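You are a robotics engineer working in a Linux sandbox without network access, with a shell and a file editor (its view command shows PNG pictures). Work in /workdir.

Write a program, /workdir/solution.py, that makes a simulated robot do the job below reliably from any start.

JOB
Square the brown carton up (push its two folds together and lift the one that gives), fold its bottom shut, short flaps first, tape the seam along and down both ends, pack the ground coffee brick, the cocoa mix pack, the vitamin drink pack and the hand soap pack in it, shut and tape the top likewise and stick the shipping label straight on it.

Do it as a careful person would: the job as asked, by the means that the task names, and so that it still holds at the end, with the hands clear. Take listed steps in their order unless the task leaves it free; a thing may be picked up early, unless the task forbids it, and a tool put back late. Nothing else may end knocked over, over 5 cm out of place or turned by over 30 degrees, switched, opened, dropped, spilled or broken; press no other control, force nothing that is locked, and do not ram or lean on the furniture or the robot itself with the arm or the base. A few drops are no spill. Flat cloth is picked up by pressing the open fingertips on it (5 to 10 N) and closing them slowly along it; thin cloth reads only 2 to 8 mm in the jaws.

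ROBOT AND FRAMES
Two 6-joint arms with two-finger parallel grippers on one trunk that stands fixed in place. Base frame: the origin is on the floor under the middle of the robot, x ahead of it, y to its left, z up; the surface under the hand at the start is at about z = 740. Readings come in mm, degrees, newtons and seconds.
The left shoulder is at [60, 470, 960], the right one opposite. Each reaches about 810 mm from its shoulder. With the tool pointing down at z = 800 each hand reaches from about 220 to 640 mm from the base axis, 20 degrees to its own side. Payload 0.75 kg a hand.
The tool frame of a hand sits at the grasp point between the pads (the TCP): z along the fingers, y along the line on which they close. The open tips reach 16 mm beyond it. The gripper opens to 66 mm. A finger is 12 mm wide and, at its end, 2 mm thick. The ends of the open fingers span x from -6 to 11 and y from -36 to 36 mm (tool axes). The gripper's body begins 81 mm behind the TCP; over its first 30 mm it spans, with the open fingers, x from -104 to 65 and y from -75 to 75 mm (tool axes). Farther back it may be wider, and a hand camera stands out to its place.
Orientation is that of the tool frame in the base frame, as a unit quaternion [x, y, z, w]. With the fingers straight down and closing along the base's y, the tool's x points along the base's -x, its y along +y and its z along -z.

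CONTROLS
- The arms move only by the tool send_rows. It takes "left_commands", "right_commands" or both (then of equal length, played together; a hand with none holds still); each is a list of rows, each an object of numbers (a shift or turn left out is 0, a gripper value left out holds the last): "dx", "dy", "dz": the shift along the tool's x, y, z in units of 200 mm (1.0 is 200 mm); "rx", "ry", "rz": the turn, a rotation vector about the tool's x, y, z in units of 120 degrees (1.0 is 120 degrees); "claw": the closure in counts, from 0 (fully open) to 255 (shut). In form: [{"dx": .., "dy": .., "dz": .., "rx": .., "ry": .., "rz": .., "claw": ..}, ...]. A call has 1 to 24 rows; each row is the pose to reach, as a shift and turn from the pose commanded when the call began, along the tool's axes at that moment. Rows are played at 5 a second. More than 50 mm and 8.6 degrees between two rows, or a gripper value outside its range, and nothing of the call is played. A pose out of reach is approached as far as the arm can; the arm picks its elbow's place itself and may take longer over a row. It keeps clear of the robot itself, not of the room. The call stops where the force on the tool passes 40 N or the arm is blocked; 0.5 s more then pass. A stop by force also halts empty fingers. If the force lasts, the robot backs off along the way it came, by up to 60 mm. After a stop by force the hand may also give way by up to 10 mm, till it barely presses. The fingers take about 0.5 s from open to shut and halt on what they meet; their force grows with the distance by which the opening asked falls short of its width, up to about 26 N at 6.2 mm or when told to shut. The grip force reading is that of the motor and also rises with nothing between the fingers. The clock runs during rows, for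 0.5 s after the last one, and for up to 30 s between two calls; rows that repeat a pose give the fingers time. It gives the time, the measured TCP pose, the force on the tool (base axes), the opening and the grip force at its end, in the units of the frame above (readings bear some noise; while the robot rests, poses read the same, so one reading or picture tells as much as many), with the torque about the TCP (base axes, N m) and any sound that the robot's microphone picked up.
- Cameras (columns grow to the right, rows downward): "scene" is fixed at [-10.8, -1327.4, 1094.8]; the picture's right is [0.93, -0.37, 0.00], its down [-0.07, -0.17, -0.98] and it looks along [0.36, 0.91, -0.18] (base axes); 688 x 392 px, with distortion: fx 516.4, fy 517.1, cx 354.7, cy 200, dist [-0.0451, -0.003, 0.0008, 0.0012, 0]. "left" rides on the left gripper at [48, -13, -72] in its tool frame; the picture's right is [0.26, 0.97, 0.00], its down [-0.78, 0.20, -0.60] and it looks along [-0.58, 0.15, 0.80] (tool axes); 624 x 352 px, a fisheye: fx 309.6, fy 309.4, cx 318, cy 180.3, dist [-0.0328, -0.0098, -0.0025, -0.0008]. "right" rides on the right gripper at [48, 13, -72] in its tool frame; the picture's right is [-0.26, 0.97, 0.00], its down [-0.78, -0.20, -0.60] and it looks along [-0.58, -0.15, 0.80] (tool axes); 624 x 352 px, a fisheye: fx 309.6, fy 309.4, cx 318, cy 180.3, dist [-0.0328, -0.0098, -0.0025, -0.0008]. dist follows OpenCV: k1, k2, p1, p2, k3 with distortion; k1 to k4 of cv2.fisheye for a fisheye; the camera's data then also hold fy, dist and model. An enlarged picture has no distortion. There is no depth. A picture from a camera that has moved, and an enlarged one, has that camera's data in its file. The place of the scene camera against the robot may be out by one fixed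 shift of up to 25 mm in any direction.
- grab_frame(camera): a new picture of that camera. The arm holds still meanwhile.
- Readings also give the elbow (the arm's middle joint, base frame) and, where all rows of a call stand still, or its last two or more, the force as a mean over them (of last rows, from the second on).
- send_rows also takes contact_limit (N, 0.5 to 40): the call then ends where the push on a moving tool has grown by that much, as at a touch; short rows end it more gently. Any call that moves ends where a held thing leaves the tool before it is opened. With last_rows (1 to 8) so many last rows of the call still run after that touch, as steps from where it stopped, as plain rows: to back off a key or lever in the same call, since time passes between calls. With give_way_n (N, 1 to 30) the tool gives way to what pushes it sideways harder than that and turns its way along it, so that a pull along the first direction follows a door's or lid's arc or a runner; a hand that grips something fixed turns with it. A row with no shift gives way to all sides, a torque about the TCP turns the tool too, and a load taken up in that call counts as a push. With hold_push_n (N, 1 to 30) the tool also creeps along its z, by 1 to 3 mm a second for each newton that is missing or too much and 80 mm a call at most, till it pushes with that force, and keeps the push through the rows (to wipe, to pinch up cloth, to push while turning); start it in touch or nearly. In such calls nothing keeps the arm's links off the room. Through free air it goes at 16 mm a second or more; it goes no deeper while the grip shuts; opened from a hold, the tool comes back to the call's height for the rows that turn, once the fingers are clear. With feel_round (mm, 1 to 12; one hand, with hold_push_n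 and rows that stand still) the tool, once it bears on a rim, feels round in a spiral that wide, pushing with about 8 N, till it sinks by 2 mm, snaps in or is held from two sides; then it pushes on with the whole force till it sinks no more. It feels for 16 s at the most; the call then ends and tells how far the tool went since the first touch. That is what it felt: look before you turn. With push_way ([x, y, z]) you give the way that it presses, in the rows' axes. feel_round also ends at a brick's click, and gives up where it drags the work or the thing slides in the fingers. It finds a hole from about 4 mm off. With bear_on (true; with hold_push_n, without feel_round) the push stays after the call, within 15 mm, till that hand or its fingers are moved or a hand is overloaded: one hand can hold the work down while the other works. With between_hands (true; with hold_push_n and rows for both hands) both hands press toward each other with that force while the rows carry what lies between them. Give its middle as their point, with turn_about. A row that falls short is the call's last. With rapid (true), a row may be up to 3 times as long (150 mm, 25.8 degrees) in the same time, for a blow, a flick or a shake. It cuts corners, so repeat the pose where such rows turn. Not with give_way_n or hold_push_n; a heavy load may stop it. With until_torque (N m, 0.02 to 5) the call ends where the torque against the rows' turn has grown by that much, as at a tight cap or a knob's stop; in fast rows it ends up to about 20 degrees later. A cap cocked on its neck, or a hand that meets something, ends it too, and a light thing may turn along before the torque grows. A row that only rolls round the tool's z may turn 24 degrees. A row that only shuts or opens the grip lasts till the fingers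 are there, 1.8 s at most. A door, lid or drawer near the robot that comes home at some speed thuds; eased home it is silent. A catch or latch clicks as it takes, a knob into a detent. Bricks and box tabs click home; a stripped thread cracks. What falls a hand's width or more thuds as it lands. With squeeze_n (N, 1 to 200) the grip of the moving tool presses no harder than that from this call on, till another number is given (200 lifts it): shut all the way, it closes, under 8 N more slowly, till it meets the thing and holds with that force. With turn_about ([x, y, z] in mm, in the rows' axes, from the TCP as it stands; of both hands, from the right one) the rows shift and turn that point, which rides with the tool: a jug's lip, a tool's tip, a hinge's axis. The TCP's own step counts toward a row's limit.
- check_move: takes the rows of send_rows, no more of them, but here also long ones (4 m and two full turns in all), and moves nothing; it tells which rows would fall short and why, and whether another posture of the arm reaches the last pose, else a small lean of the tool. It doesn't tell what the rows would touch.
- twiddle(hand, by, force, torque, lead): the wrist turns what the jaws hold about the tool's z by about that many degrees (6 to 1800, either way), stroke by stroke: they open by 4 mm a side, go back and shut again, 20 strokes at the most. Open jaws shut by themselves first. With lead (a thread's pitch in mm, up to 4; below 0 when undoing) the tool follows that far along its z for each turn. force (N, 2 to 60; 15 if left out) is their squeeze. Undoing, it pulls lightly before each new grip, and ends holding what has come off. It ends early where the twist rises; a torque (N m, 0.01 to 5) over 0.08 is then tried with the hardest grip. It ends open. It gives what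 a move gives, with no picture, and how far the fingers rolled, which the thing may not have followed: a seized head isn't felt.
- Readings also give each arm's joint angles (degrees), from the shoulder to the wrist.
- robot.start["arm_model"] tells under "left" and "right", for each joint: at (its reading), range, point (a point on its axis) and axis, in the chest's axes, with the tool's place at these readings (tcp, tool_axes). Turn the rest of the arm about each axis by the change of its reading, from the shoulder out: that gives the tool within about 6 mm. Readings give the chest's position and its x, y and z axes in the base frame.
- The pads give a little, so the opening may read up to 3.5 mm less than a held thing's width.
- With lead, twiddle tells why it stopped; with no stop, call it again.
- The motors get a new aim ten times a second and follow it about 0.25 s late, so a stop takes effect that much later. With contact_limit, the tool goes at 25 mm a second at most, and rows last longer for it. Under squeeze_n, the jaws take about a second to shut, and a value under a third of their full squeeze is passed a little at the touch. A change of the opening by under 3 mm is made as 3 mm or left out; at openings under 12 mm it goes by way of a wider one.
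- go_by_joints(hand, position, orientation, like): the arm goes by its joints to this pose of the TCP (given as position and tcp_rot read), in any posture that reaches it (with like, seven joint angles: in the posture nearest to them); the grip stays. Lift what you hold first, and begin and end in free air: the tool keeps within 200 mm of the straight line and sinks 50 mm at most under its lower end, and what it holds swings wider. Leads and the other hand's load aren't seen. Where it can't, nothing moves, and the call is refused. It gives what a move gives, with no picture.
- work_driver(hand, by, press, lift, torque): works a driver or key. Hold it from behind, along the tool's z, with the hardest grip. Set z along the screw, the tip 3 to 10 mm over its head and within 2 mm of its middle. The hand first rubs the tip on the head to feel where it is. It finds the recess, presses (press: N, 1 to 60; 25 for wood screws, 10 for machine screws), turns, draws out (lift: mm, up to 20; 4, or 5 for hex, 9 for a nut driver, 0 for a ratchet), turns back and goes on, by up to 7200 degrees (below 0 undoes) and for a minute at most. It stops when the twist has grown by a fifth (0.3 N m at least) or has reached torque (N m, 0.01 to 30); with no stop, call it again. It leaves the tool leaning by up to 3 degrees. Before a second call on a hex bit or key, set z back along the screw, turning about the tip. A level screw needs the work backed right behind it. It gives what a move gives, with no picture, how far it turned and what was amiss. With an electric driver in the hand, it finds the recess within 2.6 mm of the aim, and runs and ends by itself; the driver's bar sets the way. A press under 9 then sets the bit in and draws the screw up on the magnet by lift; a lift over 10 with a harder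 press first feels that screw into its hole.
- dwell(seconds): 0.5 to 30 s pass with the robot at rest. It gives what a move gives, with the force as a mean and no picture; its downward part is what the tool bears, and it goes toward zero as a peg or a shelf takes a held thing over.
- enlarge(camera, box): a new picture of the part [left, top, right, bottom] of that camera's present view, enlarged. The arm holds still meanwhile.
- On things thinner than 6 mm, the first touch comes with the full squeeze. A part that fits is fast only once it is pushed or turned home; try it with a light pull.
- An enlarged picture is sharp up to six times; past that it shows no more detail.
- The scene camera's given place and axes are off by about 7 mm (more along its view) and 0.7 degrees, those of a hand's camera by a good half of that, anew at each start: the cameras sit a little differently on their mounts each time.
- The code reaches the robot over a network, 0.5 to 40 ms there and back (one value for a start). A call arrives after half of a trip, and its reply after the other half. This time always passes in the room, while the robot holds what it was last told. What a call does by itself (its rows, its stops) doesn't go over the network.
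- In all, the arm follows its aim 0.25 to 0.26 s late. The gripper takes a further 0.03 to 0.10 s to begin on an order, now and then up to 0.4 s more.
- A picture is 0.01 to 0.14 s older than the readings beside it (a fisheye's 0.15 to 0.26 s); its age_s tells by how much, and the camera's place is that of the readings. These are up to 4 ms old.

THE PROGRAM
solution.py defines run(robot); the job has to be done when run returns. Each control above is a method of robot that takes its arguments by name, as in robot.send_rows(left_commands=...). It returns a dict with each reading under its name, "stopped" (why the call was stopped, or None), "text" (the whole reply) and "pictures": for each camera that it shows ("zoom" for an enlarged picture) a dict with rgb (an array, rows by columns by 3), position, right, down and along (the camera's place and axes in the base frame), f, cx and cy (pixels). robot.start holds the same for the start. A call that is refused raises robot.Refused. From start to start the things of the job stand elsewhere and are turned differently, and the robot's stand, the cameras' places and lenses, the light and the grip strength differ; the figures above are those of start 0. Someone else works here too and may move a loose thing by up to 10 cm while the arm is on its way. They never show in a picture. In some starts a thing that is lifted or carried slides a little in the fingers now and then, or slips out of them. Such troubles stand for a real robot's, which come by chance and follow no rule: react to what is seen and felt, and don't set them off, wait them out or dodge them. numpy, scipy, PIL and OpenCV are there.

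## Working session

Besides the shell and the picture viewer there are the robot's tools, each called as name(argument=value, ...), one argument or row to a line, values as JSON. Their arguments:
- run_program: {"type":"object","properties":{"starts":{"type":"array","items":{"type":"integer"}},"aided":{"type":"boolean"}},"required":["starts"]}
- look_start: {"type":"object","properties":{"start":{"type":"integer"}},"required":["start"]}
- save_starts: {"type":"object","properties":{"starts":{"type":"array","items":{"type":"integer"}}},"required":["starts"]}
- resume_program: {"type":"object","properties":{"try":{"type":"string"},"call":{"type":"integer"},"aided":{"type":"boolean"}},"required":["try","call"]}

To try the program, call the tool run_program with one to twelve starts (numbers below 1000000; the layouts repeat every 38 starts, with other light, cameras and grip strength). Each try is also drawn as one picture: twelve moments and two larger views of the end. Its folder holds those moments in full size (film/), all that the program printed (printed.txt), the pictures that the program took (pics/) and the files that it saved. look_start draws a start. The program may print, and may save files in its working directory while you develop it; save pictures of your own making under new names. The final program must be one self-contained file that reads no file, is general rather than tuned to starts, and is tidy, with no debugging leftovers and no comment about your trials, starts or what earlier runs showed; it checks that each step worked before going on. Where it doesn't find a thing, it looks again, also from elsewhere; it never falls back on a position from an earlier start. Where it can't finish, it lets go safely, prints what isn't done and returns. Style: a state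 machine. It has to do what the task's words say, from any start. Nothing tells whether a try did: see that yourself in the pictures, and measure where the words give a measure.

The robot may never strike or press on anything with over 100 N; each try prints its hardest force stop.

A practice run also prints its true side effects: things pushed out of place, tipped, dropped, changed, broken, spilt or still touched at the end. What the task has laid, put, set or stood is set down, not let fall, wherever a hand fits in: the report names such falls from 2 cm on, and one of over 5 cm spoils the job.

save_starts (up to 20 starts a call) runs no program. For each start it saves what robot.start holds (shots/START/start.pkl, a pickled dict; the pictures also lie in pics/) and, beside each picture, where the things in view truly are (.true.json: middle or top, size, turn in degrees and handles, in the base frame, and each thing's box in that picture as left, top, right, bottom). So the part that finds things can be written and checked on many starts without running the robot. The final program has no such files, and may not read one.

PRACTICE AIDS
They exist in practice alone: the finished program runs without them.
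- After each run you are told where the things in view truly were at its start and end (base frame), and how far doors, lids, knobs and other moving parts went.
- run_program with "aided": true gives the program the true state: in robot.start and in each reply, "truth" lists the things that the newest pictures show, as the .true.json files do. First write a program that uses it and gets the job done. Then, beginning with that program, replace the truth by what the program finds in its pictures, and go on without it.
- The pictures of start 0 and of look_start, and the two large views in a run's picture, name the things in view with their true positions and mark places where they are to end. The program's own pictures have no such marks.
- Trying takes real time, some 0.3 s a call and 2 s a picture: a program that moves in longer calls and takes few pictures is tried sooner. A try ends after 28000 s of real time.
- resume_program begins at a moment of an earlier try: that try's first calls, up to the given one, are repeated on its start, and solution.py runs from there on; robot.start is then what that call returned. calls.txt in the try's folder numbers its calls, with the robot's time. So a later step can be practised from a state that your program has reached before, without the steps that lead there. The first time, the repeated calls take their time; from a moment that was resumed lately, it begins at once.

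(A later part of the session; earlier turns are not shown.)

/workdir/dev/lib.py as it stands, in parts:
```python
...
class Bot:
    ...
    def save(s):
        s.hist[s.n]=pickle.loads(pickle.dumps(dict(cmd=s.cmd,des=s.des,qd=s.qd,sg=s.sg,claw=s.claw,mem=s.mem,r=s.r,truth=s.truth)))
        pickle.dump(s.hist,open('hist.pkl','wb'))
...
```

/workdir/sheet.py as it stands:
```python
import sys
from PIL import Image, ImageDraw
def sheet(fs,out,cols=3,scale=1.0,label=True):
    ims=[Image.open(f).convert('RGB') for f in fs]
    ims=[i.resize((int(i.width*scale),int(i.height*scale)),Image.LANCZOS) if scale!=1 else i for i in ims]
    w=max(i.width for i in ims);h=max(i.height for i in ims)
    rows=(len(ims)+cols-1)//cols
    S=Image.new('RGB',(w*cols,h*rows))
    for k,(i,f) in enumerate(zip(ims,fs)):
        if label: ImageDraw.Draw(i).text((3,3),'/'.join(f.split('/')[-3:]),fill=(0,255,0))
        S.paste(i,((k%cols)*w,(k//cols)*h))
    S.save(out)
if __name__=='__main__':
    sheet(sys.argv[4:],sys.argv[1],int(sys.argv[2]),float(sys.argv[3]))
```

```bash
cd /workdir; cat dev/lib.py; cat dev/cam.py
```

```text
import sys,os,pickle,time,json
from kin import *
from PIL import Image
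np.set_printoptions(precision=1,suppress=True,linewidth=160)
SIDES=('left','right')
def pose_of(r,s): return T(r[s+'_position'],Rot.from_quat(r[s+'_tcp_rot']).as_matrix())
BAND=np.array([.2,.88,.62,.33,.35,.25]); BIAS=np.array([0,-.2,0,0,0,0])
KJ=np.array([2.8,4.5,4.3,0.9,1.45,0.25])
class Bot:
    verb=110
    def __init__(s,robot,resume=None,cal=None):
        s.cal=pickle.load(open(f'/workdir/dev/cal{cal}.pkl','rb')) if cal is not None else {k:dict(off=np.zeros(6),base=np.eye(4),cam=CAM[k]) for k in SIDES}
        s.push={k:[] for k in SIDES}; s.robot=robot; s.r=robot.start; s.n=0; s.mem={}; s.hist={}; s.truth={}
        if resume:
            h=pickle.load(open(f'/workdir/runs/{resume[0]}/hist.pkl','rb'))
            s.hist={k:v for k,v in h.items() if k<=resume[1]}
            st=pickle.loads(pickle.dumps(h[resume[1]])); s.cmd=st['cmd']; s.des=st['des']; s.qd=st['qd']; s.sg=st['sg']; s.claw=st['claw']; s.mem=st['mem']; s.n=resume[1]; s.r=st['r']; s.truth=st['truth']
        else:
            s.cmd={k:pose_of(s.r,k) for k in SIDES}; s.claw={k:0 for k in SIDES}
            for t in s.r.get('truth',[]): s.truth[t['name']]=t
            s.des=dict(s.cmd); s.qd={k:s.q(k) for k in SIDES}; s.sg={k:np.zeros(6) for k in SIDES}
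            s.mem['scene']={k:v for k,v in s.r['pictures']['scene'].items() if k!='rgb'}
            for k in SIDES: s.joints(k,shift(s.pose(k),[0,0,10]))
        s.fresh=set(s.truth)
    def call(s,name,**kw):
        r=getattr(s.robot,name)(**kw); s.n+=1
        if 'clock' in r: s.r={k:v for k,v in r.items() if k not in('pictures','truth')}
        for t in r.get('truth',[]): s.truth[t['name']]=t
        s.fresh=set(t['name'] for t in r.get('truth',[]))
        return r
    def save(s):
        s.hist[s.n]=pickle.loads(pickle.dumps(dict(cmd=s.cmd,des=s.des,qd=s.qd,sg=s.sg,claw=s.claw,mem=s.mem,r=s.r,truth=s.truth)))
        pickle.dump(s.hist,open('hist.pkl','wb'))
    def read(s,k): return pose_of(s.r,k)
    def pose(s,k): return s.cal[k]['base']@fk(k,s.q(k)+s.cal[k]['off'])
    def ik(s,k,M): return [q-s.cal[k]['off'] for q in ik(k,inv(s.cal[k]['base'])@M)]
    def force(s,k): return np.array(s.r.get(k+'_mean force',s.r[k+'_wrist_force']))
    def q(s,k): return np.delete(np.array(s.r[k+'_joint angles']),2)
    def width(s,k): return s.r[k+'_grip_width']
    def comp(s,k,M):
        M=shift(M,s.mem.get('bias'+k,0)); sol=s.ik(k,M)
        if not sol: s.bad=s.__dict__.get('bad',0)+1; s.bad%10==1 and print('   ! unreachable',k,M[:3,3]); return M
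        q=min(sol,key=lambda q:np.abs(q-s.qd[k]).sum())
        if margin(q)<0: print('   ! limit',k,q)
        s.sg[k]=np.clip(s.sg[k]+(q-s.qd[k])/0.12,-1,1); s.qd[k]=q
        W=np.zeros(6)
        for F,p in s.push[k]: W+=np.r_[F,np.cross(M[:3,:3]@np.asarray(p,float),F)]
        return fk(k,q+s.sg[k]*BAND+BIAS+jac(k,q).T@W/1000/KJ)
    def rows(s,paths,claws={},**kw):
        """paths: side -> list of poses, one a row"""
        n=max(len(p) for p in paths.values())
        for k,P in paths.items():
            q=s.qd[k]
            for M in P:
                sol=s.ik(k,M)
                if not sol: raise Exception(f'unreachable {k} {M[:3,3]}')
                q=min([q+(x-q+180)%360-180 for x in sol],key=lambda x:np.abs(x-q).sum())
                if margin(q)<1.5: raise Exception(f'limit {k} {q}')
        for i in range(0,n,24):
            a={}; C={}
            for k,P in paths.items():
                I=inv(s.cmd[k]); rows=[]; C[k]=[s.cmd[k]]
                for j in range(i,min(n,i+24)):
                    M=s.comp(k,P[min(j,len(P)-1)]); last=C[k][-1]
                    f=max(np.linalg.norm(M[:3,3]-last[:3,3])/(145 if kw.get('rapid') else 49),ang(last[:3,:3].T@M[:3,:3])/(25 if kw.get('rapid') else 8.5))
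                    if f>1: M=lerp(last,M,1/f)
                    C[k].append(M)
                    D=I@M; d=D[:3,3]/200; r=rv(D[:3,:3])/120
                    row=dict(dx=d[0],dy=d[1],dz=d[2],rx=r[0],ry=r[1],rz=r[2])
                    if k in claws:
                        c=claws[k]; c=c[min(j,len(c)-1)] if hasattr(c,'__len__') else c
                        row['claw']=s.claw[k]=c
                    rows.append({a:float(b) for a,b in row.items()})
                a[k+'_commands']=rows
            r=s.call('send_rows',**a,**kw)
            for k,P in paths.items():
                s.cmd[k]=C[k][-1]; s.des[k]=P[min(min(n,i+24)-1,len(P)-1)].copy()
                if r['stopped']:
                    m=s.read(k); s.des[k]=s.pose(k); s.qd[k]=s.q(k); s.cmd[k]=m
                    if "row's line" in r['stopped']:
                        c=[lerp(A,B,t) for A,B in zip(C[k],C[k][1:]) for t in np.linspace(0,1,11)]
                        s.cmd[k]=min(c,key=lambda A:np.linalg.norm(A[:3,3]-m[:3,3])+ang(A[:3,:3].T@m[:3,:3]))
            s.save()
            extra=[l for l in r['text'].split('\n') if not l.startswith(('left_','right_','chest','clock')) and 'joints allow' not in l]
            if extra: print('   !',s.n,[e[:s.verb] for e in extra if not e.startswith('stops so far')])
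            if r['stopped']: break
        return r
    def move(s,left=None,right=None,v=30,w=6.5,hold=0,claws={},**kw):
        """through waypoints (equal numbers for both hands), v mm and w degrees a row"""
        W={k:(p if isinstance(p,list) else [p]) for k,p in (('left',left),('right',right)) if p is not None}
        m=max(len(p) for p in W.values()); paths={k:[] for k in W}; cur={k:s.des[k] for k in W}
        for i in range(m):
            nx={k:W[k][min(i,len(W[k])-1)] for k in W}
            n=max(1,*[int(np.ceil(max(np.linalg.norm(nx[k][:3,3]-cur[k][:3,3])/v,ang(cur[k][:3,:3].T@nx[k][:3,:3])/w)-1e-6)) for k in W])
            for k in W: paths[k]+=[lerp(cur[k],nx[k],(j+1)/n) for j in range(n)]
            cur=nx
        for k in W: paths[k]+=[cur[k]]*hold
        return s.rows(paths,claws,**kw)
    def grip(s,k,c,n=1,**kw): return s.rows({k:[s.des[k]]*n},{k:c},**kw)
    def joints(s,k,M,like=None):
        sol=[q for q in s.ik(k,M) if margin(q)>0]; like=min(sol,key=lambda q:np.abs(q-(s.q(k) if like is None else like)).sum()); M=fk(k,like)
        kw=dict(like=[float(x) for x in np.insert(like,2,0)])
        r=s.call('go_by_joints',hand=k,position=M[:3,3].tolist(),orientation=Rot.from_matrix(M[:3,:3]).as_quat().tolist(),**kw)
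        s.cmd[k]=s.read(k); s.des[k]=s.pose(k); s.qd[k]=s.q(k); s.save()
        if r['stopped']: print('  ! joints',r['stopped'])
        return r
    def sync(s,k): return s.joints(k,shift(s.pose(k),[0,0,5]))
    def true(s,k,q): return s.cal[k]['base']@fk(k,q+s.cal[k]['off'])
    def swing(s,k,M,like=None,v=35,w=7,**kw):
        sol=[q for q in s.ik(k,M) if margin(q)>0]; q0=s.qd[k]; q1=min(sol,key=lambda q:np.abs(q-(q0 if like is None else like)).sum())
        P=[s.true(k,q0+(q1-q0)*t) for t in np.linspace(0,1,400)]
        d=np.r_[0,np.cumsum([max(np.linalg.norm(A[:3,3]-B[:3,3])/v,ang(A[:3,:3].T@B[:3,:3])/w,np.abs(q1-q0).max()/399/10) for A,B in zip(P,P[1:])])]
        n=max(1,int(np.ceil(d[-1]))); r=s.rows({k:[P[min(399,np.searchsorted(d,d[-1]*(i+1)/n-1e-9))] for i in range(n)]},**kw)
        if np.abs(s.q(k)-q1).max()>8: print('   ! swing ended at',s.q(k),'for',q1)
        return r
    def settle(s,k,M,n=2,tol=1.5):
        for i in range(n):
            P=s.pose(k); d=M[:3,3]-P[:3,3]; dR=M[:3,:3]@P[:3,:3].T
            if np.linalg.norm(d)<tol and ang(dR)<0.7: break
            s.move(**{k:T(s.des[k][:3,3]+d,dR@s.des[k][:3,:3])})
    def dwell(s,t=0.5):
        r=s.call('dwell',seconds=t); s.save(); return r
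    def pic(s,cam,box=None,name=None):
        r=s.call('grab_frame',camera=cam) if box is None else s.call('enlarge',camera=cam,box=[int(b) for b in box])
        s.save(); p=list(r['pictures'].values())[0]
        if cam!='scene' and box is None:
            C=s.pose(cam)@s.cal[cam]['cam']; p.update(position=C[:3,3],right=C[:3,0],down=C[:3,1],along=C[:3,2])
        if name: Image.fromarray(p['rgb']).save(f'v_{s.n:03d}_{name}.png')
        return p
    def zoom(s,pt,size=500,name='z'):
        """scene camera, enlarged round a point"""
        c=s.mem.get('scene')
        if c is None: c=s.mem['scene']={k:v for k,v in s.pic('scene').items() if k!='rgb'}
        d=np.asarray(pt,float)-c['position']; z=d@c['along']; u=c['cx']+c['f']*(d@c['right'])/z; v=c['cy']+c['f']*(d@c['down'])/z
        w=min(343,size*c['f']/z/2); h=w*392/688
        u=np.clip(u,w,688-w); v=np.clip(v,h,392-h)
        return s.pic('scene',[u-w,v-h,u+w,v+h],name)
    def show(s,tag='',sides=SIDES):
        print(f'[{s.n}] t={s.r["clock"]} {tag}')
        for k in sides:
            P=s.pose(k); print(f'    {k[0]}: p',P[:3,3],'lag',P[:3,3]-s.des[k][:3,3],rv(P[:3,:3]@s.des[k][:3,:3].T),'F',s.force(k),'w',s.width(k),'q',np.round(s.q(k)).astype(int))
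    def brief(s,tag=''):
        t=s.truth; c=t.get('brown carton',{})
        print(f'[{s.n}] {tag}',' '.join(f"{k[0]}{s.pose(k)[:3,3]} F{np.round(s.force(k)).astype(int)}" for k in SIDES),'| c',c.get('centre'),c.get('yaw'),c.get('tilt'),'W',t['brown carton left wall']['now'],t.get('brown carton right wall',{}).get('now'))
    def carton(s):
        t=s.truth; c=t.get('brown carton',{}); 
        print('    carton',c.get('centre'),'yaw',c.get('yaw'),'tilt',c.get('tilt'),' '.join(f"{n[13:].replace(' bottom flap','B').replace(' top flap','T').replace(' wall','W')}={v['now']:.0f}{'' if n in s.fresh else '?'}" for n,v in sorted(t.items()) if 'now' in v))
    def thing(s,n):
        t=s.truth.get(n,{}); print('   ',n,'' if n in s.fresh else '(old)',{k:v for k,v in t.items() if k not in('name','box')})

    def lag(s,k): return s.pose(k)[:3,3]-s.des[k][:3,3]
    def touch(s,k,d,dist,step=3,f=5,lag=3.5):
        """step along d till the arm stops following and the force has risen"""
        d=unit(d); s.move(**{k:shift(s.des[k],d*step)}); l0=s.lag(k)@d; f0=s.force(k)@d
        for i in range(int(dist/step)):
            s.move(**{k:shift(s.des[k],d*step)})
            l=s.lag(k)@d; F=s.force(k)@d
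            if s.verb>200: print('     touch',s.pose(k)[:3,3],round(l,1),round(F,1))
            if l0-l>lag and f0-F>f: return True
            l0=max(l0,l); f0=max(f0,F)
        return False
def lean(deg,d):
    d=unit(d); return aimx(np.sin(np.radians(deg))*d-np.cos(np.radians(deg))*Z,d)
def sc(a): return np.sin(np.radians(a)),np.cos(np.radians(a))

def gunframe(t):
    """truth -> frame at the roller's middle (x=u, y=w, z=n); gun lying on its side"""
    R=rot(Z,t['yaw']); return T(np.array(t['centre'])+R@[142,-51,0],R)
def gunat(p,d,alpha,up=Z):
    d=unit(d); s,c=sc(alpha); u=-(c*d+s*up); w=-(s*d-c*up)
    return T(p,np.column_stack([u,w,np.cross(u,w)]))
def refit_gun(b,k='right'):
    """practice only: correct the in-hand pose from the truth of centre and handle"""
    t=b.truth['red tape gun']; G=b.pose(k)@inv(b.mem['H']); c=ap(G,[-142,51,0]); h=ap(G,[-235,34,0])
    a=unit(c-h); e=unit(np.array(t['centre'])-t['handles'][0]); R=Rot.from_rotvec(np.cross(a,e)).as_matrix()
    m=(c+h)/2; mt=(np.array(t['centre'])+t['handles'][0])/2
    b.mem['H']=inv(T(mt-R@m,R)@G)@b.pose(k)
def gun(b,k='right'):
    t=b.truth['red tape gun']; G=b.pose(k)@inv(b.mem['H']); c=ap(G,[-142,51,0]); h=ap(G,[-235,34,0])
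    print(f'[{b.n}] roller',G[:3,3],'des',(b.des[k]@inv(b.mem['H']))[:3,3],'F',b.force(k),'w',b.width(k),'gun err c',t['centre']-c,'h',t['handles'][0]-h,'' if 'red tape gun' in b.fresh else 'old')
def zoomhand(b,k,pt,px=100,name='h'):
    from cam import project
    C=b.pose(k)@b.cal[k]['cam']; p=dict(position=C[:3,3],right=C[:3,0],down=C[:3,1],along=C[:3,2],f=309.6,cx=318,cy=180.3,model='fisheye',dist=[-0.0328,-0.0098,-0.0025,-0.0008])
    u,v=project(p,pt); u=np.clip(u,px,624-px); v=np.clip(v,px,352-px); return b.pic(k,[u-px,v-px,u+px,v+px],name)
TIP=np.array([6,0,16.]); END=np.array([0,0,16.])
def tip(p,R,t=TIP): return T(np.asarray(p,float)-R@t,R)
def st(b,tag,cam='scene'):
    b.pic(cam); print(b.n,tag,*[f"{k[0]} tip {ap(b.pose(k),END)} F {b.force(k)}" for k in SIDES]); b.carton()
def clamp(c,e,r,half,p=35):
    s,k=sc(p); e=unit(e); r=unit(r); return tip(np.asarray(c,float)+e*half,aimx(-(k*e+s*r),-r),np.array([-6,0,16.]))
def dense(W,v=20,w=4):
    P=[W[0]]
    for A,B in zip(W,W[1:]):
        n=max(1,int(np.ceil(max(np.linalg.norm(A[:3,3]-B[:3,3])/v,ang(A[:3,:3].T@B[:3,:3])/w))))
        P+=[lerp(A,B,(j+1)/n) for j in range(n)]
    return P
def branches(k,W,ikf=ik):
    """for each wrist branch at the first pose: (least margin, biggest step, q first, q last)"""
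    P=dense(W); S=[ikf(k,M) for M in P]
    if any(not s for s in S): return [(-99,0,None,None)]
    out=[]
    for q in S[0]:
        q0=q; m=margin(q); st=0
        for s in S[1:]:
            c=[q+(x-q+180)%360-180 for x in s]; n=min(c,key=lambda x:np.abs(x-q).sum())
            st=max(st,np.abs(n-q).max()); q=n; m=min(m,margin(q))
        out.append((round(m),round(st),np.round(q0).astype(int),np.round(q).astype(int)))
    return sorted(out,key=lambda o:-o[0])
def lying(x,y,yaw=0): R=rot(Z,yaw); return T([x,y,815],R@np.column_stack([np.cross(Z,X),Z,X]))
def standing(x,y,back,up=-1,h=127): 
    z=up*Z; return T([x,y,740+h],np.column_stack([np.cross(back,z),back,z]))
def plan(b,k,W):
    r=branches(k,W,lambda k,M:b.ik(k,M)); r=min(r,key=lambda o:(o[0]<6,-o[0] if o[0]<6 else np.abs(o[2]-b.q(k)).sum())); print('   plan',k,r); return r[2]
def parts(b,*keys):
    for n,t in sorted(b.truth.items()):
        if n in b.fresh and any(k in n for k in keys): print('   ',n[6:],{k:v for k,v in t.items() if k not in('name','box','moves','shut_open','foot_top_z')})
def hinge(b,name):
    t=b.truth['brown carton '+name+' flap']; return np.array(t['pivot']),unit(t['axis'])
def flapgrip(h,out,phi,r,x):
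    """tool on a flap opened outward by phi, TCP r from the hinge"""
    s,c=sc(phi); d=s*out+c*Z; return T(h+r*d,aimx(-d,x))
def fs(b,tag=''):
    b.pic('scene'); t=b.truth; c=t['brown carton']
    print(b.n,tag,*[f"{k[0]}{np.round(ap(b.pose(k),END)).astype(int)} F{np.round(b.force(k)).astype(int)} w{b.width(k):.0f}" for k in SIDES],"|",c["centre"],c['yaw'],c['tilt'],' '.join(f"{n[13]}{n.split()[3][0].upper()}={v['now']:.0f}{'' if n in b.fresh else '?'}" for n,v in sorted(t.items()) if 'now' in v and 'back wall' not in n and 'right wall' not in n))
def ok(b,r):
    if r['stopped']: fs(b,'STOP'); b.zoom([400,-150,900],600); raise Exception('stopped')
def leant(az,deg,flip=1):
    """hand's body displaced toward az; flip 1: fisheye on the upper side"""
    a=unit(az); s,c=sc(deg); return aimx(-s*a-c*Z,-a*flip)
def both(L): return {k:[d[k] for d in L] for k in SIDES}
def arc(h,n,phi,r): s,c=sc(phi); return h+r*(s*n+c*Z)
def goto(b,k,W,claw=None,up=40):
    q=plan(b,k,W); b.swing(k,shift(W[0],[0,0,up]),like=q,claws={} if claw is None else {k:claw})
def frame(b,end='bottom'):
    hs=[hinge(b,n+' '+end)[0] for n in ('front','back','left','right')]
    c=np.mean(hs,0); c[2]=(hs[0][2]+hs[1][2])/2; u=hinge(b,'back '+end)[1]*[1,1,0]; u=unit(u*np.sign(u[0])); return c,u,np.cross(Z,u)
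import numpy as np, cv2, json
from PIL import Image
def load(f):
    p=json.load(open(f.replace('.png','.json'))); p={k:(np.array(v) if isinstance(v,list) else v) for k,v in p.items()}
    p['rgb']=np.array(Image.open(f).convert('RGB')); return p
def camR(p):
    R=np.column_stack([p['right'],p['down'],p['along']]); u,_,v=np.linalg.svd(R); return u@v
def project(p,P):
    c=(np.asarray(P,float)-p['position'])@camR(p); x,y,z=c[...,0],c[...,1],c[...,2]
    m=p.get('model'); d=p.get('dist')
    if m=='fisheye':
        r=np.hypot(x,y)+1e-9; t=np.arctan2(r,z); t2=t*t
        s=t*(1+t2*(d[0]+t2*(d[1]+t2*(d[2]+t2*d[3]))))/r; s=np.where(t>1.45,1e3,s); a,b=x*s,y*s
    else:
        z=np.maximum(z,1e-3); a,b=x/z,y/z
        if m=='radial':
            r2=np.minimum(a*a+b*b,1.5); k=1+r2*(d[0]+r2*(d[1]+r2*d[4]))
            a,b=a*k+2*d[2]*a*b+d[3]*(r2+2*a*a),b*k+d[2]*(r2+2*b*b)+2*d[3]*a*b
    return np.stack([p['cx']+p['f']*a,p['cy']+p.get('fy',p['f'])*b],-1)
def ray(p,uv):
    uv=np.asarray(uv,float); a=(uv[...,0]-p['cx'])/p['f']; b=(uv[...,1]-p['cy'])/p.get('fy',p['f']); m=p.get('model'); d=p.get('dist')
    if m=='fisheye':
        r=np.hypot(a,b)+1e-9; t=r.copy()
        for i in range(12):
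            t2=t*t; t=r/(1+t2*(d[0]+t2*(d[1]+t2*(d[2]+t2*d[3]))))
        v=np.stack([a/r*np.sin(t),b/r*np.sin(t),np.cos(t)],-1)
    else:
        if m=='radial':
            a0,b0=a,b
            for i in range(8):
                r2=a*a+b*b; k=1+r2*(d[0]+r2*(d[1]+r2*d[4]))
                a,b=(a0-2*d[2]*a*b-d[3]*(r2+2*a*a))/k,(b0-d[2]*(r2+2*b*b)-2*d[3]*a*b)/k
        v=np.stack([a,b,np.ones_like(a)],-1); v=v/np.linalg.norm(v,axis=-1,keepdims=True)
    return v@camR(p).T
def hit(p,uv,z):
    r=ray(p,uv); return p['position']+r*((z-p['position'][2])/r[...,2])[...,None]
def ortho(p,o,u,v,w,h,res=1.0,grid=0):
    """picture of the plane through o; u to the right, v down; w,h in mm, centred"""
    a=(np.arange(int(w/res))*res-w/2); b=(np.arange(int(h/res))*res-h/2)
    P=np.asarray(o,float)+a[None,:,None]*np.asarray(u,float)+b[:,None,None]*np.asarray(v,float)
    m=project(p,P).astype(np.float32); im=cv2.remap(p['rgb'],m[...,0],m[...,1],cv2.INTER_CUBIC)
    if grid:
        for g in np.arange(-1000,1000,grid):
            x=int((g+w/2)/res); y=int((g+h/2)/res); c=(0,255,255) if g==0 else (0,160,0)
            if 0<=x<im.shape[1]: im[::3,x]=c; cv2.putText(im,str(g),(x+1,10),0,0.35,(255,255,255))
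            if 0<=y<im.shape[0]: im[y,::3]=c; cv2.putText(im,str(g),(1,y-1),0,0.35,(255,255,255))
    return im
```

```bash
cd /workdir; cat dev/steps.py; cat dev/exp.py; cat solution.py; cat dry.py; cat sh.sh
```

```text
from lib import *
import lib
L,R_='left','right'
DRY=hasattr(lib,'DRY')
def fr(b,end):
    if DRY: return b.mem['dry']
    return frame(b,end)
def spread_left(b,F):
    c,u,v=F; h=c+77*v; ax=np.cross(Z,v)
    G0=T(h+58*Z,leant(-u,24,-1))
    def G(phi): return about(G0,h,ax,phi)
    A=T(G0[:3,3],G(14)[:3,:3])
    W=[A@T([0,0,-45]),A,G(14),G(40),G(60),G(80),G(60),G(40)]
    goto(b,L,W,60,0); b.move(left=W[1],v=12); b.move(left=W[2],v=4,claws={L:[110,160,210,255]}); b.grip(L,255)
    ok(b,b.move(left=W[3:],v=10)); b.grip(L,100); b.move(left=[W[-1]@T([0,0,-50]),shift(W[-1]@T([0,0,-60]),[0,110,30])])
def short(b,F,sg):
    """sg 1 far, -1 near"""
    c,u,v=F; k=R_; n=-sg*u; h=c+sg*110*u-4*Z+18*v; ax=np.cross(Z,n)
    G0=T(h+60*Z,leant(-v,16,-1))
    def G(phi): return about(G0,h,ax,phi)
    sy=-np.sign(G0[:3,1]@n)
    def Fg(w): return np.array([0,w/2*sy,16])
    def P(phi,r,l,w,y=0): return tip(arc(h,n,phi,r)-y*v,G(l)[:3,:3],Fg(w))
    A=T(G0[:3,3],G(8)[:3,:3])
    W1=[A@T([0,0,-42]),A,G(8),G(25),G(57)]
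    W2=[P(59,44,57,w) for w in (20,42,64)]
    W3=[P(phi,r,le,64,3) for phi,r,le in ((70,44,50),(80,44,38),(92,44,25),(110,44,10),(122,44,5))]
    W4=[shift(P(100,48,5,64,3),10*Z),shift(P(90,48,5,64,3),105*Z)]
    goto(b,k,W1+W2+W3+W4,60,0); ok(b,b.move(right=W1[1:3],v=12)); b.grip(k,255)
    ok(b,b.move(right=W1[3:],v=8))
    b.push[k]=[(-3*Z,Fg(0))]
    b.rows({k:[W2[0]]*2+[W2[1]]*2+[W2[2]]*2},{k:[178,178,93,93,8,8]})
    b.push[k]=[(-3*Z,Fg(64))]
    ok(b,b.move(right=W3,v=7,hold=1)); fs(b,'deep'); b.push[k]=[]
    b.move(right=W4,v=15); fs(b,'short')
def longs(b,F):
    c,u,v=F; k=R_; l=L
    b.move(right=shift(b.des[k],-170*v+15*Z),claws={k:255})
    s,co=sc(30); R=rot(u,-15)@aimx(s*u-co*Z,-v); Fg=np.array([0,34*np.sign(R[:,1]@u),16])
    W=[tip(c+a*u+36*v+z*Z,R,Fg) for a,z in ((58,110),(58,45),(54,15),(47,-2))]
    goto(b,l,W,0,0); b.move(left=W[1],v=12); b.push[l]=[(-4*Z,END)]; b.move(left=W[2],v=6); b.push[l]=[(-8*Z,END)]; b.move(left=W[3],v=5); fs(b,'hold')
    c,u,v=fr(b,b.mem['end']); h=c-75*v+35*u; R=leant(-v,45,1)
    def P(phi,r=58): s,co=sc(phi); return tip(arc(h,v,phi,r)+7*(-co*v+s*Z),R,END)
    W=[shift(P(0),-30*v+60*Z),shift(P(0),-15*v)]+[P(a) for a in range(0,91,15)]
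    goto(b,k,W,255,0); b.move(right=W[1],v=12); ok(b,b.move(right=W[2:6],v=6))
    b.push[k]=[(-4*Z+3*v,END)]; ok(b,b.move(right=W[6:8],v=6)); b.push[k]=[(-9*Z,END)]; b.move(right=W[8],v=5); fs(b,'right long')
    b.push[l]=[]; b.move(left=[b.des[l]@T([0,0,-90]),shift(b.des[l]@T([0,0,-90]),60*v+30*Z)],v=14)
    h=c+75*v-45*u; R=rot(v,-15)@leant(v,40,1)
    def P(phi,r=58): s,co=sc(phi); return tip(arc(h,-v,phi,r)+7*(co*v+s*Z),R,END)
    W=[shift(P(-36),45*v+80*Z),shift(P(-36),40*v),P(-36),P(-15)]+[P(a) for a in range(0,91,15)]
    goto(b,l,W,255,0); b.move(left=W[1:3],v=12); ok(b,b.move(left=W[3:-2],v=7))
    b.push[l]=[(-6*Z,END)]; b.move(left=W[-2:],v=6); fs(b,'shut')
    b.push[l]=[]; b.move(left=shift(b.des[l],15*v+75*Z),v=12)
    R=rot(Z,-20)@leant(-u,38,-1)
    W=[tip(c-62*u+z*Z,R,END) for z in (75,55,3)]
    goto(b,l,W,0,0); b.move(left=W[1],v=12); b.push[l]=[(-10*Z,END)]; b.move(left=W[2],v=7)
    b.push[k]=[]; b.move(right=shift(b.des[k],-100*v+110*Z),v=20); fs(b,'span')
def fetch_gun(b):
    k=R_; G=gunframe(b.truth['red tape gun']); s,co=sc(30); H=T([-40-142,34,-10],aimx([s,0,-co],X)); b.mem['H']=H; b.mem['G0']=G
    W=[shift(G@H,[0,0,150]),G@H@T([0,0,-50]),G@H]
    goto(b,k,W,90,60); b.move(right=W,v=20); b.grip(k,255); b.mem['biasright']=np.array([-2,0,11.]); b.move(right=shift(W[-1],[0,0,200]),v=15)
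def gunpose(b,F,a,z,al): c,u,v=F; return gunat(c+a*u+z*Z,-u,al)@b.mem['H']
from steps import *
def run(robot):
    b=Bot(robot,cal=18,resume=('048_start18',170)); b.verb=260; k='right'; l='left'
    F=b.mem['F']; c,u,v=F; refit_gun(b); gun(b); ro=inv(b.mem['H'])[:3,3]
    G=b.des[k]@inv(b.mem['H']); print((G[:3,3]-c)@np.array([u,v,Z]).T,np.degrees(np.arcsin(-G[2,0])))
    y0=(G[:3,3]-c)@v
    def P(*a): return shift(gunpose(b,F,*a),y0*v)
    b.push[l]=[]; b.move(left=[shift(b.des[l],35*Z),shift(b.des[l],35*Z+130*v)],v=15); fs(b,'left off')
    W=[tip(c+20*u+y*v+z*Z,leant(v,40,1),END) for y,z in ((120,50),(52,25),(52,3))]
    goto(b,l,W,255,0); b.move(left=W[1],v=15); b.push[l]=[(-10*Z,END)]; b.move(left=W[2],v=6); fs(b,'left on')
    b.push[k]=[(-6*Z,ro)]
    for a,al in ((-30,70),(-60,58),(-90,45),(-108,38)):
        b.move(right=P(a,17,al),v=4,w=1.5); b.pic('scene'); gun(b); print(b.q(k))
    b.zoom(c-80*u,300)
    b.push[k]=[(-4*Z+3*u,ro)]; b.move(right=P(-121,12,36),v=3); b.pic('scene'); gun(b)
    b.push[k]=[(5*u,ro)]
    for z in (2,-15,-35,-55): b.move(right=P(-124,z,34),v=4); b.pic('scene'); gun(b)
    b.zoom(c-110*u,300); print(b.q(k))
    for al in (42,50,58): b.move(right=P(-124,-55,al),v=4,w=2); b.pic('scene'); gun(b)
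    b.zoom(c-110*u,300); fs(b)
import sys
sys.path.insert(0,'/workdir/dev')
def run(robot):
    import exp, contextlib, traceback
    with open('out.txt','w') as f, contextlib.redirect_stdout(f):
        try: exp.run(robot)
        except Exception: print(traceback.format_exc()[-900:])
import sys,os; sys.path.insert(0,'/workdir/dev')
import lib; from lib import *
class Fake:
    start={}
    def rep(s):
        b=s.b; r=dict(b.r); r.update(stopped=None,text='clock',truth=list(b.truth.values()),pictures={'x':dict(rgb=np.zeros((8,8,3),np.uint8))})
        for k in SIDES:
            q=b.qd[k]; r[k+'_joint angles']=list(np.insert(q,2,0)); M=fk(k,q); r[k+'_position']=M[:3,3]; r[k+'_tcp_rot']=Rot.from_matrix(M[:3,:3]).as_quat()
        return r
    def go_by_joints(s,hand,like,**kw): s.b.qd[hand]=np.delete(like,2); return s.rep()
    def __getattr__(s,n): return lambda **kw: s.rep()
old=Bot.__init__
def init(s,robot,**kw): robot.b=s; old(s,robot,**kw)
Bot.__init__=init; Bot.save=lambda s:None; lib.DRY=True
os.makedirs('/tmp/dry',exist_ok=True); os.chdir('/tmp/dry')
lib.fs=lambda b,t='':print(t,*[f"{k[0]}{np.round(ap(b.pose(k),END)).astype(int)} q{np.round(b.q(k)).astype(int)}" for k in SIDES]); import exp; exp.run(Fake())
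#!/bin/bash
# usage: sh.sh [cols] [scale] : newest run's prints + sheet of its v_ pictures
d=$(ls -d /workdir/runs/* | sort | tail -1); echo $d; cat $d/out.txt $d/printed.txt | cut -c1-260
python3 -c "from PIL import Image; Image.new('RGB',(28,28)).save('/workdir/pics/s.png')"
ls $d/v_*.png >/dev/null 2>&1 && python3 /workdir/sheet.py /workdir/pics/s.png ${1:-3} ${2:-0.8} $d/v_*.png
```

resume_program(
  try="048_start18",
  call=170,
  aided=true,
)

```text
start 18: the program ran to its end; ended at 266 s after 34 calls; force stops 0; side effects: wj carton front bottom is still touched; wj gun is still touched; picture: runs/049_start18/film.png
truly, at the start (base frame, mm): brown carton middle [420.0, -135.0, 742.0], turned -90.0 degrees; ground coffee brick middle [335.0, 60.0, 760.0], turned 0.0 degrees; brown carton inside top [375.0, -135.0, 818.0], turned -90.0 degrees; cocoa mix pack middle [321.0, 220.0, 758.0], turned 137.0 degrees; vitamin drink pack middle [428.0, 107.0, 755.0], turned -84.0 degrees; hand soap pack middle [451.0, 198.0, 755.0], turned 174.0 degrees; shipping label middle [545.0, 100.0, 815.0], turned -90.0 degrees; brown carton front bottom flap middle [331.0, -135.0, 742.0], turned to 0.0 degrees (shut 90.0, open 0.0); brown carton left bottom flap middle [335.0, -100.0, 748.0], turned to 0.0 degrees (shut 90.0, open 0.0); label feeder middle [571.0, 100.0, 777.0], turned -90.0 degrees; brown carton left wall middle [420.0, -100.0, 748.0], turned to 2.0 degrees (shut 90.0, open 0.0); brown carton back bottom flap middle [331.0, -285.0, 751.0], turned to 0.0 degrees (shut 90.0, open 0.0); brown carton back wall middle [420.0, -285.0, 751.0], turned to 178.0 degrees (shut 90.0, open 0.0); brown carton right bottom flap middle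 [335.0, -320.0, 744.0], turned to -0.0 degrees (shut 90.0, open 0.0); brown carton left top flap middle [505.0, -100.0, 748.0], turned to 0.0 degrees (shut 90.0, open 0.0); brown carton front top flap middle [509.0, -135.0, 742.0], turned to 0.0 degrees (shut 90.0, open 0.0)
truly, at the end (base frame, mm): brown carton middle [395.0, -37.0, 866.0], turned 173.0 degrees; ground coffee brick middle [335.0, 60.0, 760.0], turned 0.0 degrees; brown carton inside top [386.0, -113.0, 911.0], turned 173.0 degrees; cocoa mix pack middle [321.0, 220.0, 758.0], turned 137.0 degrees; vitamin drink pack middle [419.0, 130.0, 755.0], turned -85.0 degrees; hand soap pack middle [451.0, 198.0, 755.0], turned 174.0 degrees; shipping label middle [545.0, 100.0, 815.0], turned -90.0 degrees; brown carton front bottom flap middle [391.0, -74.0, 917.0], turned to 90.3 degrees (shut 90.0, open 0.0); red tape gun middle [242.0, -89.0, 1056.0], turned -12.0 degrees; brown carton left bottom flap middle [456.0, -120.0, 913.0], turned to 90.0 degrees (shut 90.0, open 0.0); brown carton back bottom flap middle [375.0, -150.0, 917.0], turned to 90.1 degrees (shut 90.0, open 0.0); brown carton right bottom flap middle [309.0, -105.0, 913.0], turned to 90.0 degrees (shut 90.0, open 0.0); brown carton left wall middle [494.0, -126.0, 866.0], turned to 87.5 degrees (shut 90.0, open 0.0); brown carton front top flap middle [395.0, -35.0, 777.0], turned to -2.6 degrees (shut 90.0, open 0.0); brown carton back wall middle [370.0, -188.0, 866.0], turned to 92.5 degrees (shut 90.0, open 0.0); brown carton right wall middle [272.0, -99.0, 866.0], turned to 87.5 degrees (shut 90.0, open 0.0)
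truly, parts that move: brown carton front bottom flap turns from 90 (shut) to 0 (open) degrees: 0 at the start, 0 to 90.3 on the way, 90.3 at the end; brown carton left bottom flap turns from 90 (shut) to 0 (open) degrees: 0 at the start, 0 to 90 on the way, 90 at the end; brown carton left wall turns from 90 (shut) to 0 (open) degrees: 2 at the start, 2 to 87.5 on the way, 87.5 at the end; brown carton back bottom flap turns from 90 (shut) to 0 (open) degrees: 0 at the start, 0 to 90.3 on the way, 90.1 at the end; brown carton back wall turns from 90 (shut) to 0 (open) degrees: 178 at the start, 92.5 to 178 on the way, 92.5 at the end; brown carton right bottom flap turns from 90 (shut) to 0 (open) degrees: -0 at the start, -0 to 90 on the way, 90 at the end; brown carton left top flap turns from 90 (shut) to 0 (open) degrees: 0 at the start, 0 to 0 on the way, 0 at the end; brown carton front top flap turns from 90 (shut) to 0 (open) degrees: 0 at the start, -2.9 to 0 on the way, -2.6 at the end
```

```bash
cd /workdir; ./sh.sh 2 1
```

```text
/workdir/runs/049_start18
[170] roller [ 381.  -112.7  930.2] des [ 383.7 -107.9  930.3] F [4.6 1.9 5. ] w 21.8 gun err c [ 0.  -0.  -0.2] h [-0.   0.   0.2] 
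[-1.   2.3 13.3] 77.57910174656396
172 left off l[343  28 948] F[ 2 -5  0] w66 r[ 384  -77 1106] F[4 2 5] w22 | [395.0, -34.0, 866.0] 173.0 90 bB=90 bT=2? fB=90 fT=-1 lB=90 lT=-0? lW=87? rB=90 rT=-0
   plan left (29, 4, array([ 40,  29,  72,  41,  59, 111]), array([ 46,  41,  61,  39,  55, 116]))
176 left on l[411 -63 919] F[ 4 -2 20] w0 r[ 383  -78 1106] F[3 1 3] w22 | [395.0, -37.0, 866.0] 173.0 90 bB=90 bT=2? fB=90 fT=-3 lB=90 lT=-0? lW=88 rB=90 rT=-0?
   ! 177 ['heard: rip']
[178] roller [ 349.4 -107.7  930.2] des [ 355.  -104.4  934. ] F [4.1 2.8 1.3] w 21.8 gun err c [0.4 0.7 0. ] h [0.7 0.9 0.4] 
[ 41.4  -8.5 109.2  57.2  37.7 -86.9]
   ! 179 ['heard: rip, rip']
[180] roller [ 316.9 -106.   929.2] des [ 325.2 -100.8  934. ] F [3.4 3.1 0.1] w 21.8 gun err c [-0.6  1.3  0.6] h [-0.5  0.7  1.1] 
[ 55.9 -17.3 121.2  41.4  19.4 -77. ]
   ! 181 ['heard: rip']
[182] roller [ 285.  -100.2  929. ] des [295.4 -97.2 934. ] F [ 1.7  2.7 -2.3] w 21.8 gun err c [ 1.2 -0.   1.3] h [0.2 0.4 1.3] 
[ 74.6 -20.7 130.4 -76.8  15.8  38.2]
   ! 183 ['heard: rip']
[184] roller [272.8 -99.4 929.6] des [277.6 -95.  934. ] F [ 1.6 -0.2  2.5] w 21.8 gun err c [ 0.9 -0.5  0.1] h [-0.2 -0.4  0.4] 
[ 85.6 -18.6 133.5 -94.4  28.9  52.1]
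[187] roller [261.4 -99.5 922.5] des [264.7 -93.5 929. ] F [-0.2  0.7 -1.7] w 21.8 gun err c [ 1.2 -0.7  0.8] h [ 0.5 -0.1  0.8] 
[189] roller [ 271.9 -100.1  929.8] des [261.7 -93.1 919. ] F [-0.2 -0.2 -0.7] w 21.8 gun err c [ 1.1 -0.2  0.4] h [ 0.4 -0.5  0.1] 
[191] roller [277.  -96.  928.7] des [261.7 -93.1 902. ] F [-1.7  0.4  6.1] w 21.8 gun err c [ 0.8 -0.9 -0. ] h [ 0.1  0.4 -0.3] 
[193] roller [280.  -95.9 914.4] des [261.7 -93.1 882. ] F [-1.8  1.4  6.1] w 22.9 gun err c [-0.4 -0.9  4.9] h [-2.4  0.9 -5.1] 
   ! 194 ['heard: rip']
[195] roller [281.  -94.7 896.1] des [261.7 -93.1 862. ] F [-0.4  2.1  7.6] w 25.2 gun err c [-1.7 -0.9 10.7] h [-5.2  5.7 -8.9] 
[  92.2   -7.8  141.7 -120.8   45.    73.2]
[198] roller [282.6 -91.5 898.2] des [261.7 -93.1 862. ] F [-1.5  0.6  2.6] w 25.2 gun err c [-0.2 -1.  10.5] h [-6.7  6.3 -9. ] 
   ! 199 ['heard: rip']
[200] roller [288.  -92.  900.4] des [261.7 -93.1 862. ] F [-1.1  1.1  3.9] w 25.2 gun err c [ 0.7 -1.6 11.4] h [-7.3  7.  -7.4] 
[202] roller [292.8 -91.4 904.2] des [261.7 -93.1 862. ] F [-1.4  0.5  3.8] w 25.2 gun err c [ 2.1 -1.8 10.3] h [-8.2  7.4 -7.6] 
204  l[411 -62 920] F[ 1 -1 18] w0 r[ 206  -61 1057] F[-1  0  4] w25 | [395.0, -37.0, 866.0] 173.0 90 bB=90 bT=2? fB=90 fT=-3 lB=90 lT=-0? lW=88 rB=90 rT=-0?
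```

View /workdir/pics/s.png

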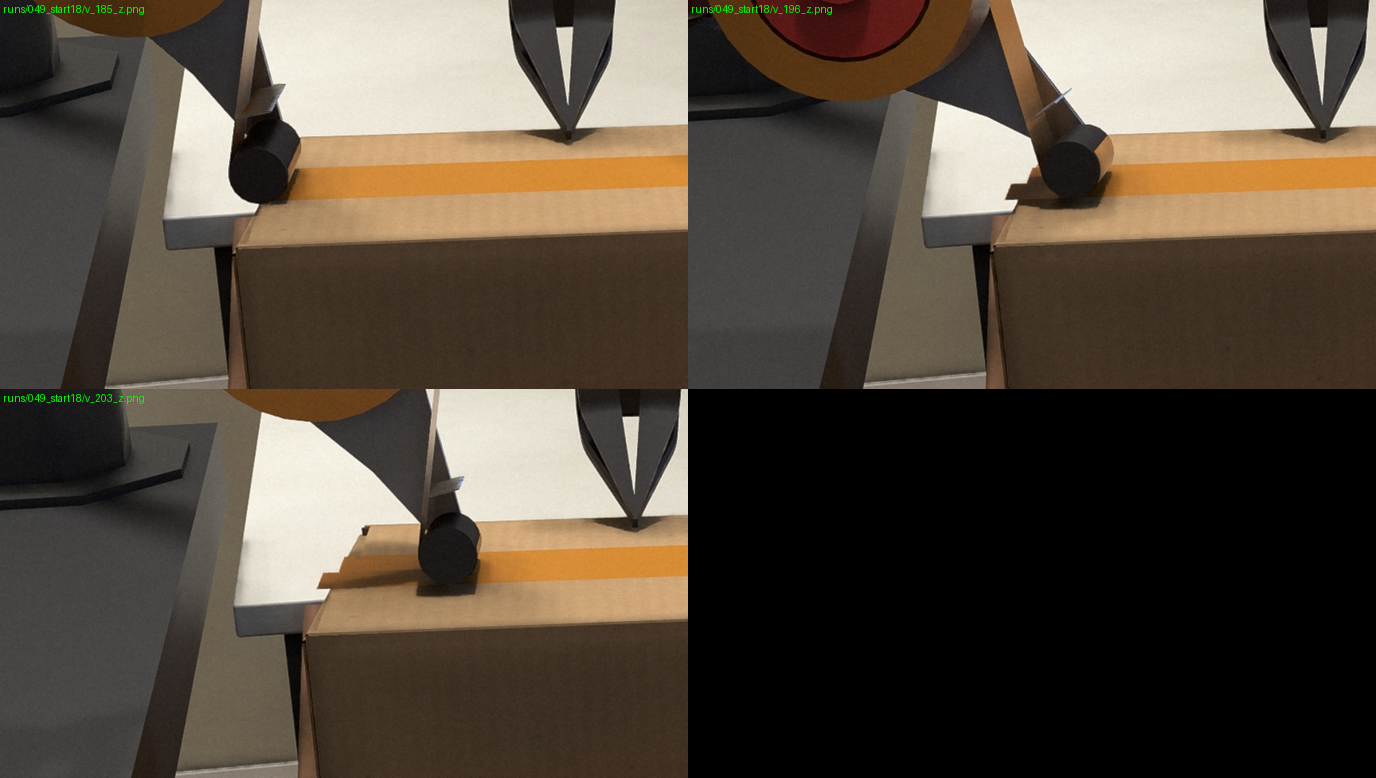

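```bash
cd /workdir; python3 -c "
from PIL import Image
a=Image.open('runs/049_start18/v_203_z.png').crop((250,100,520,290)).resize((810,570),Image.LANCZOS)
b=Image.open('runs/049_start18/v_196_z.png').crop((250,70,520,260)).resize((810,570),Image.LANCZOS)
s=Image.new('RGB',(1620,570)); s.paste(a,(0,0)); s.paste(b,(810,0)); s.save('pics/s.png')"; ls runs/049_start18 runs/049_start18/film
```

```text
runs/049_start18:
calls.txt
film
film.png
hist.pkl
out.txt
pics
printed.txt
solution.py
v_185_z.png
v_196_z.png
v_203_z.png

runs/049_start18/film:
00_212s.png
01_223s.png
02_227s.png
03_238s.png
04_246s.png
05_249s.png
06_253s.png
07_255s.png
08_258s.png
09_263s.png
10_265s.png
11_266s.png
```

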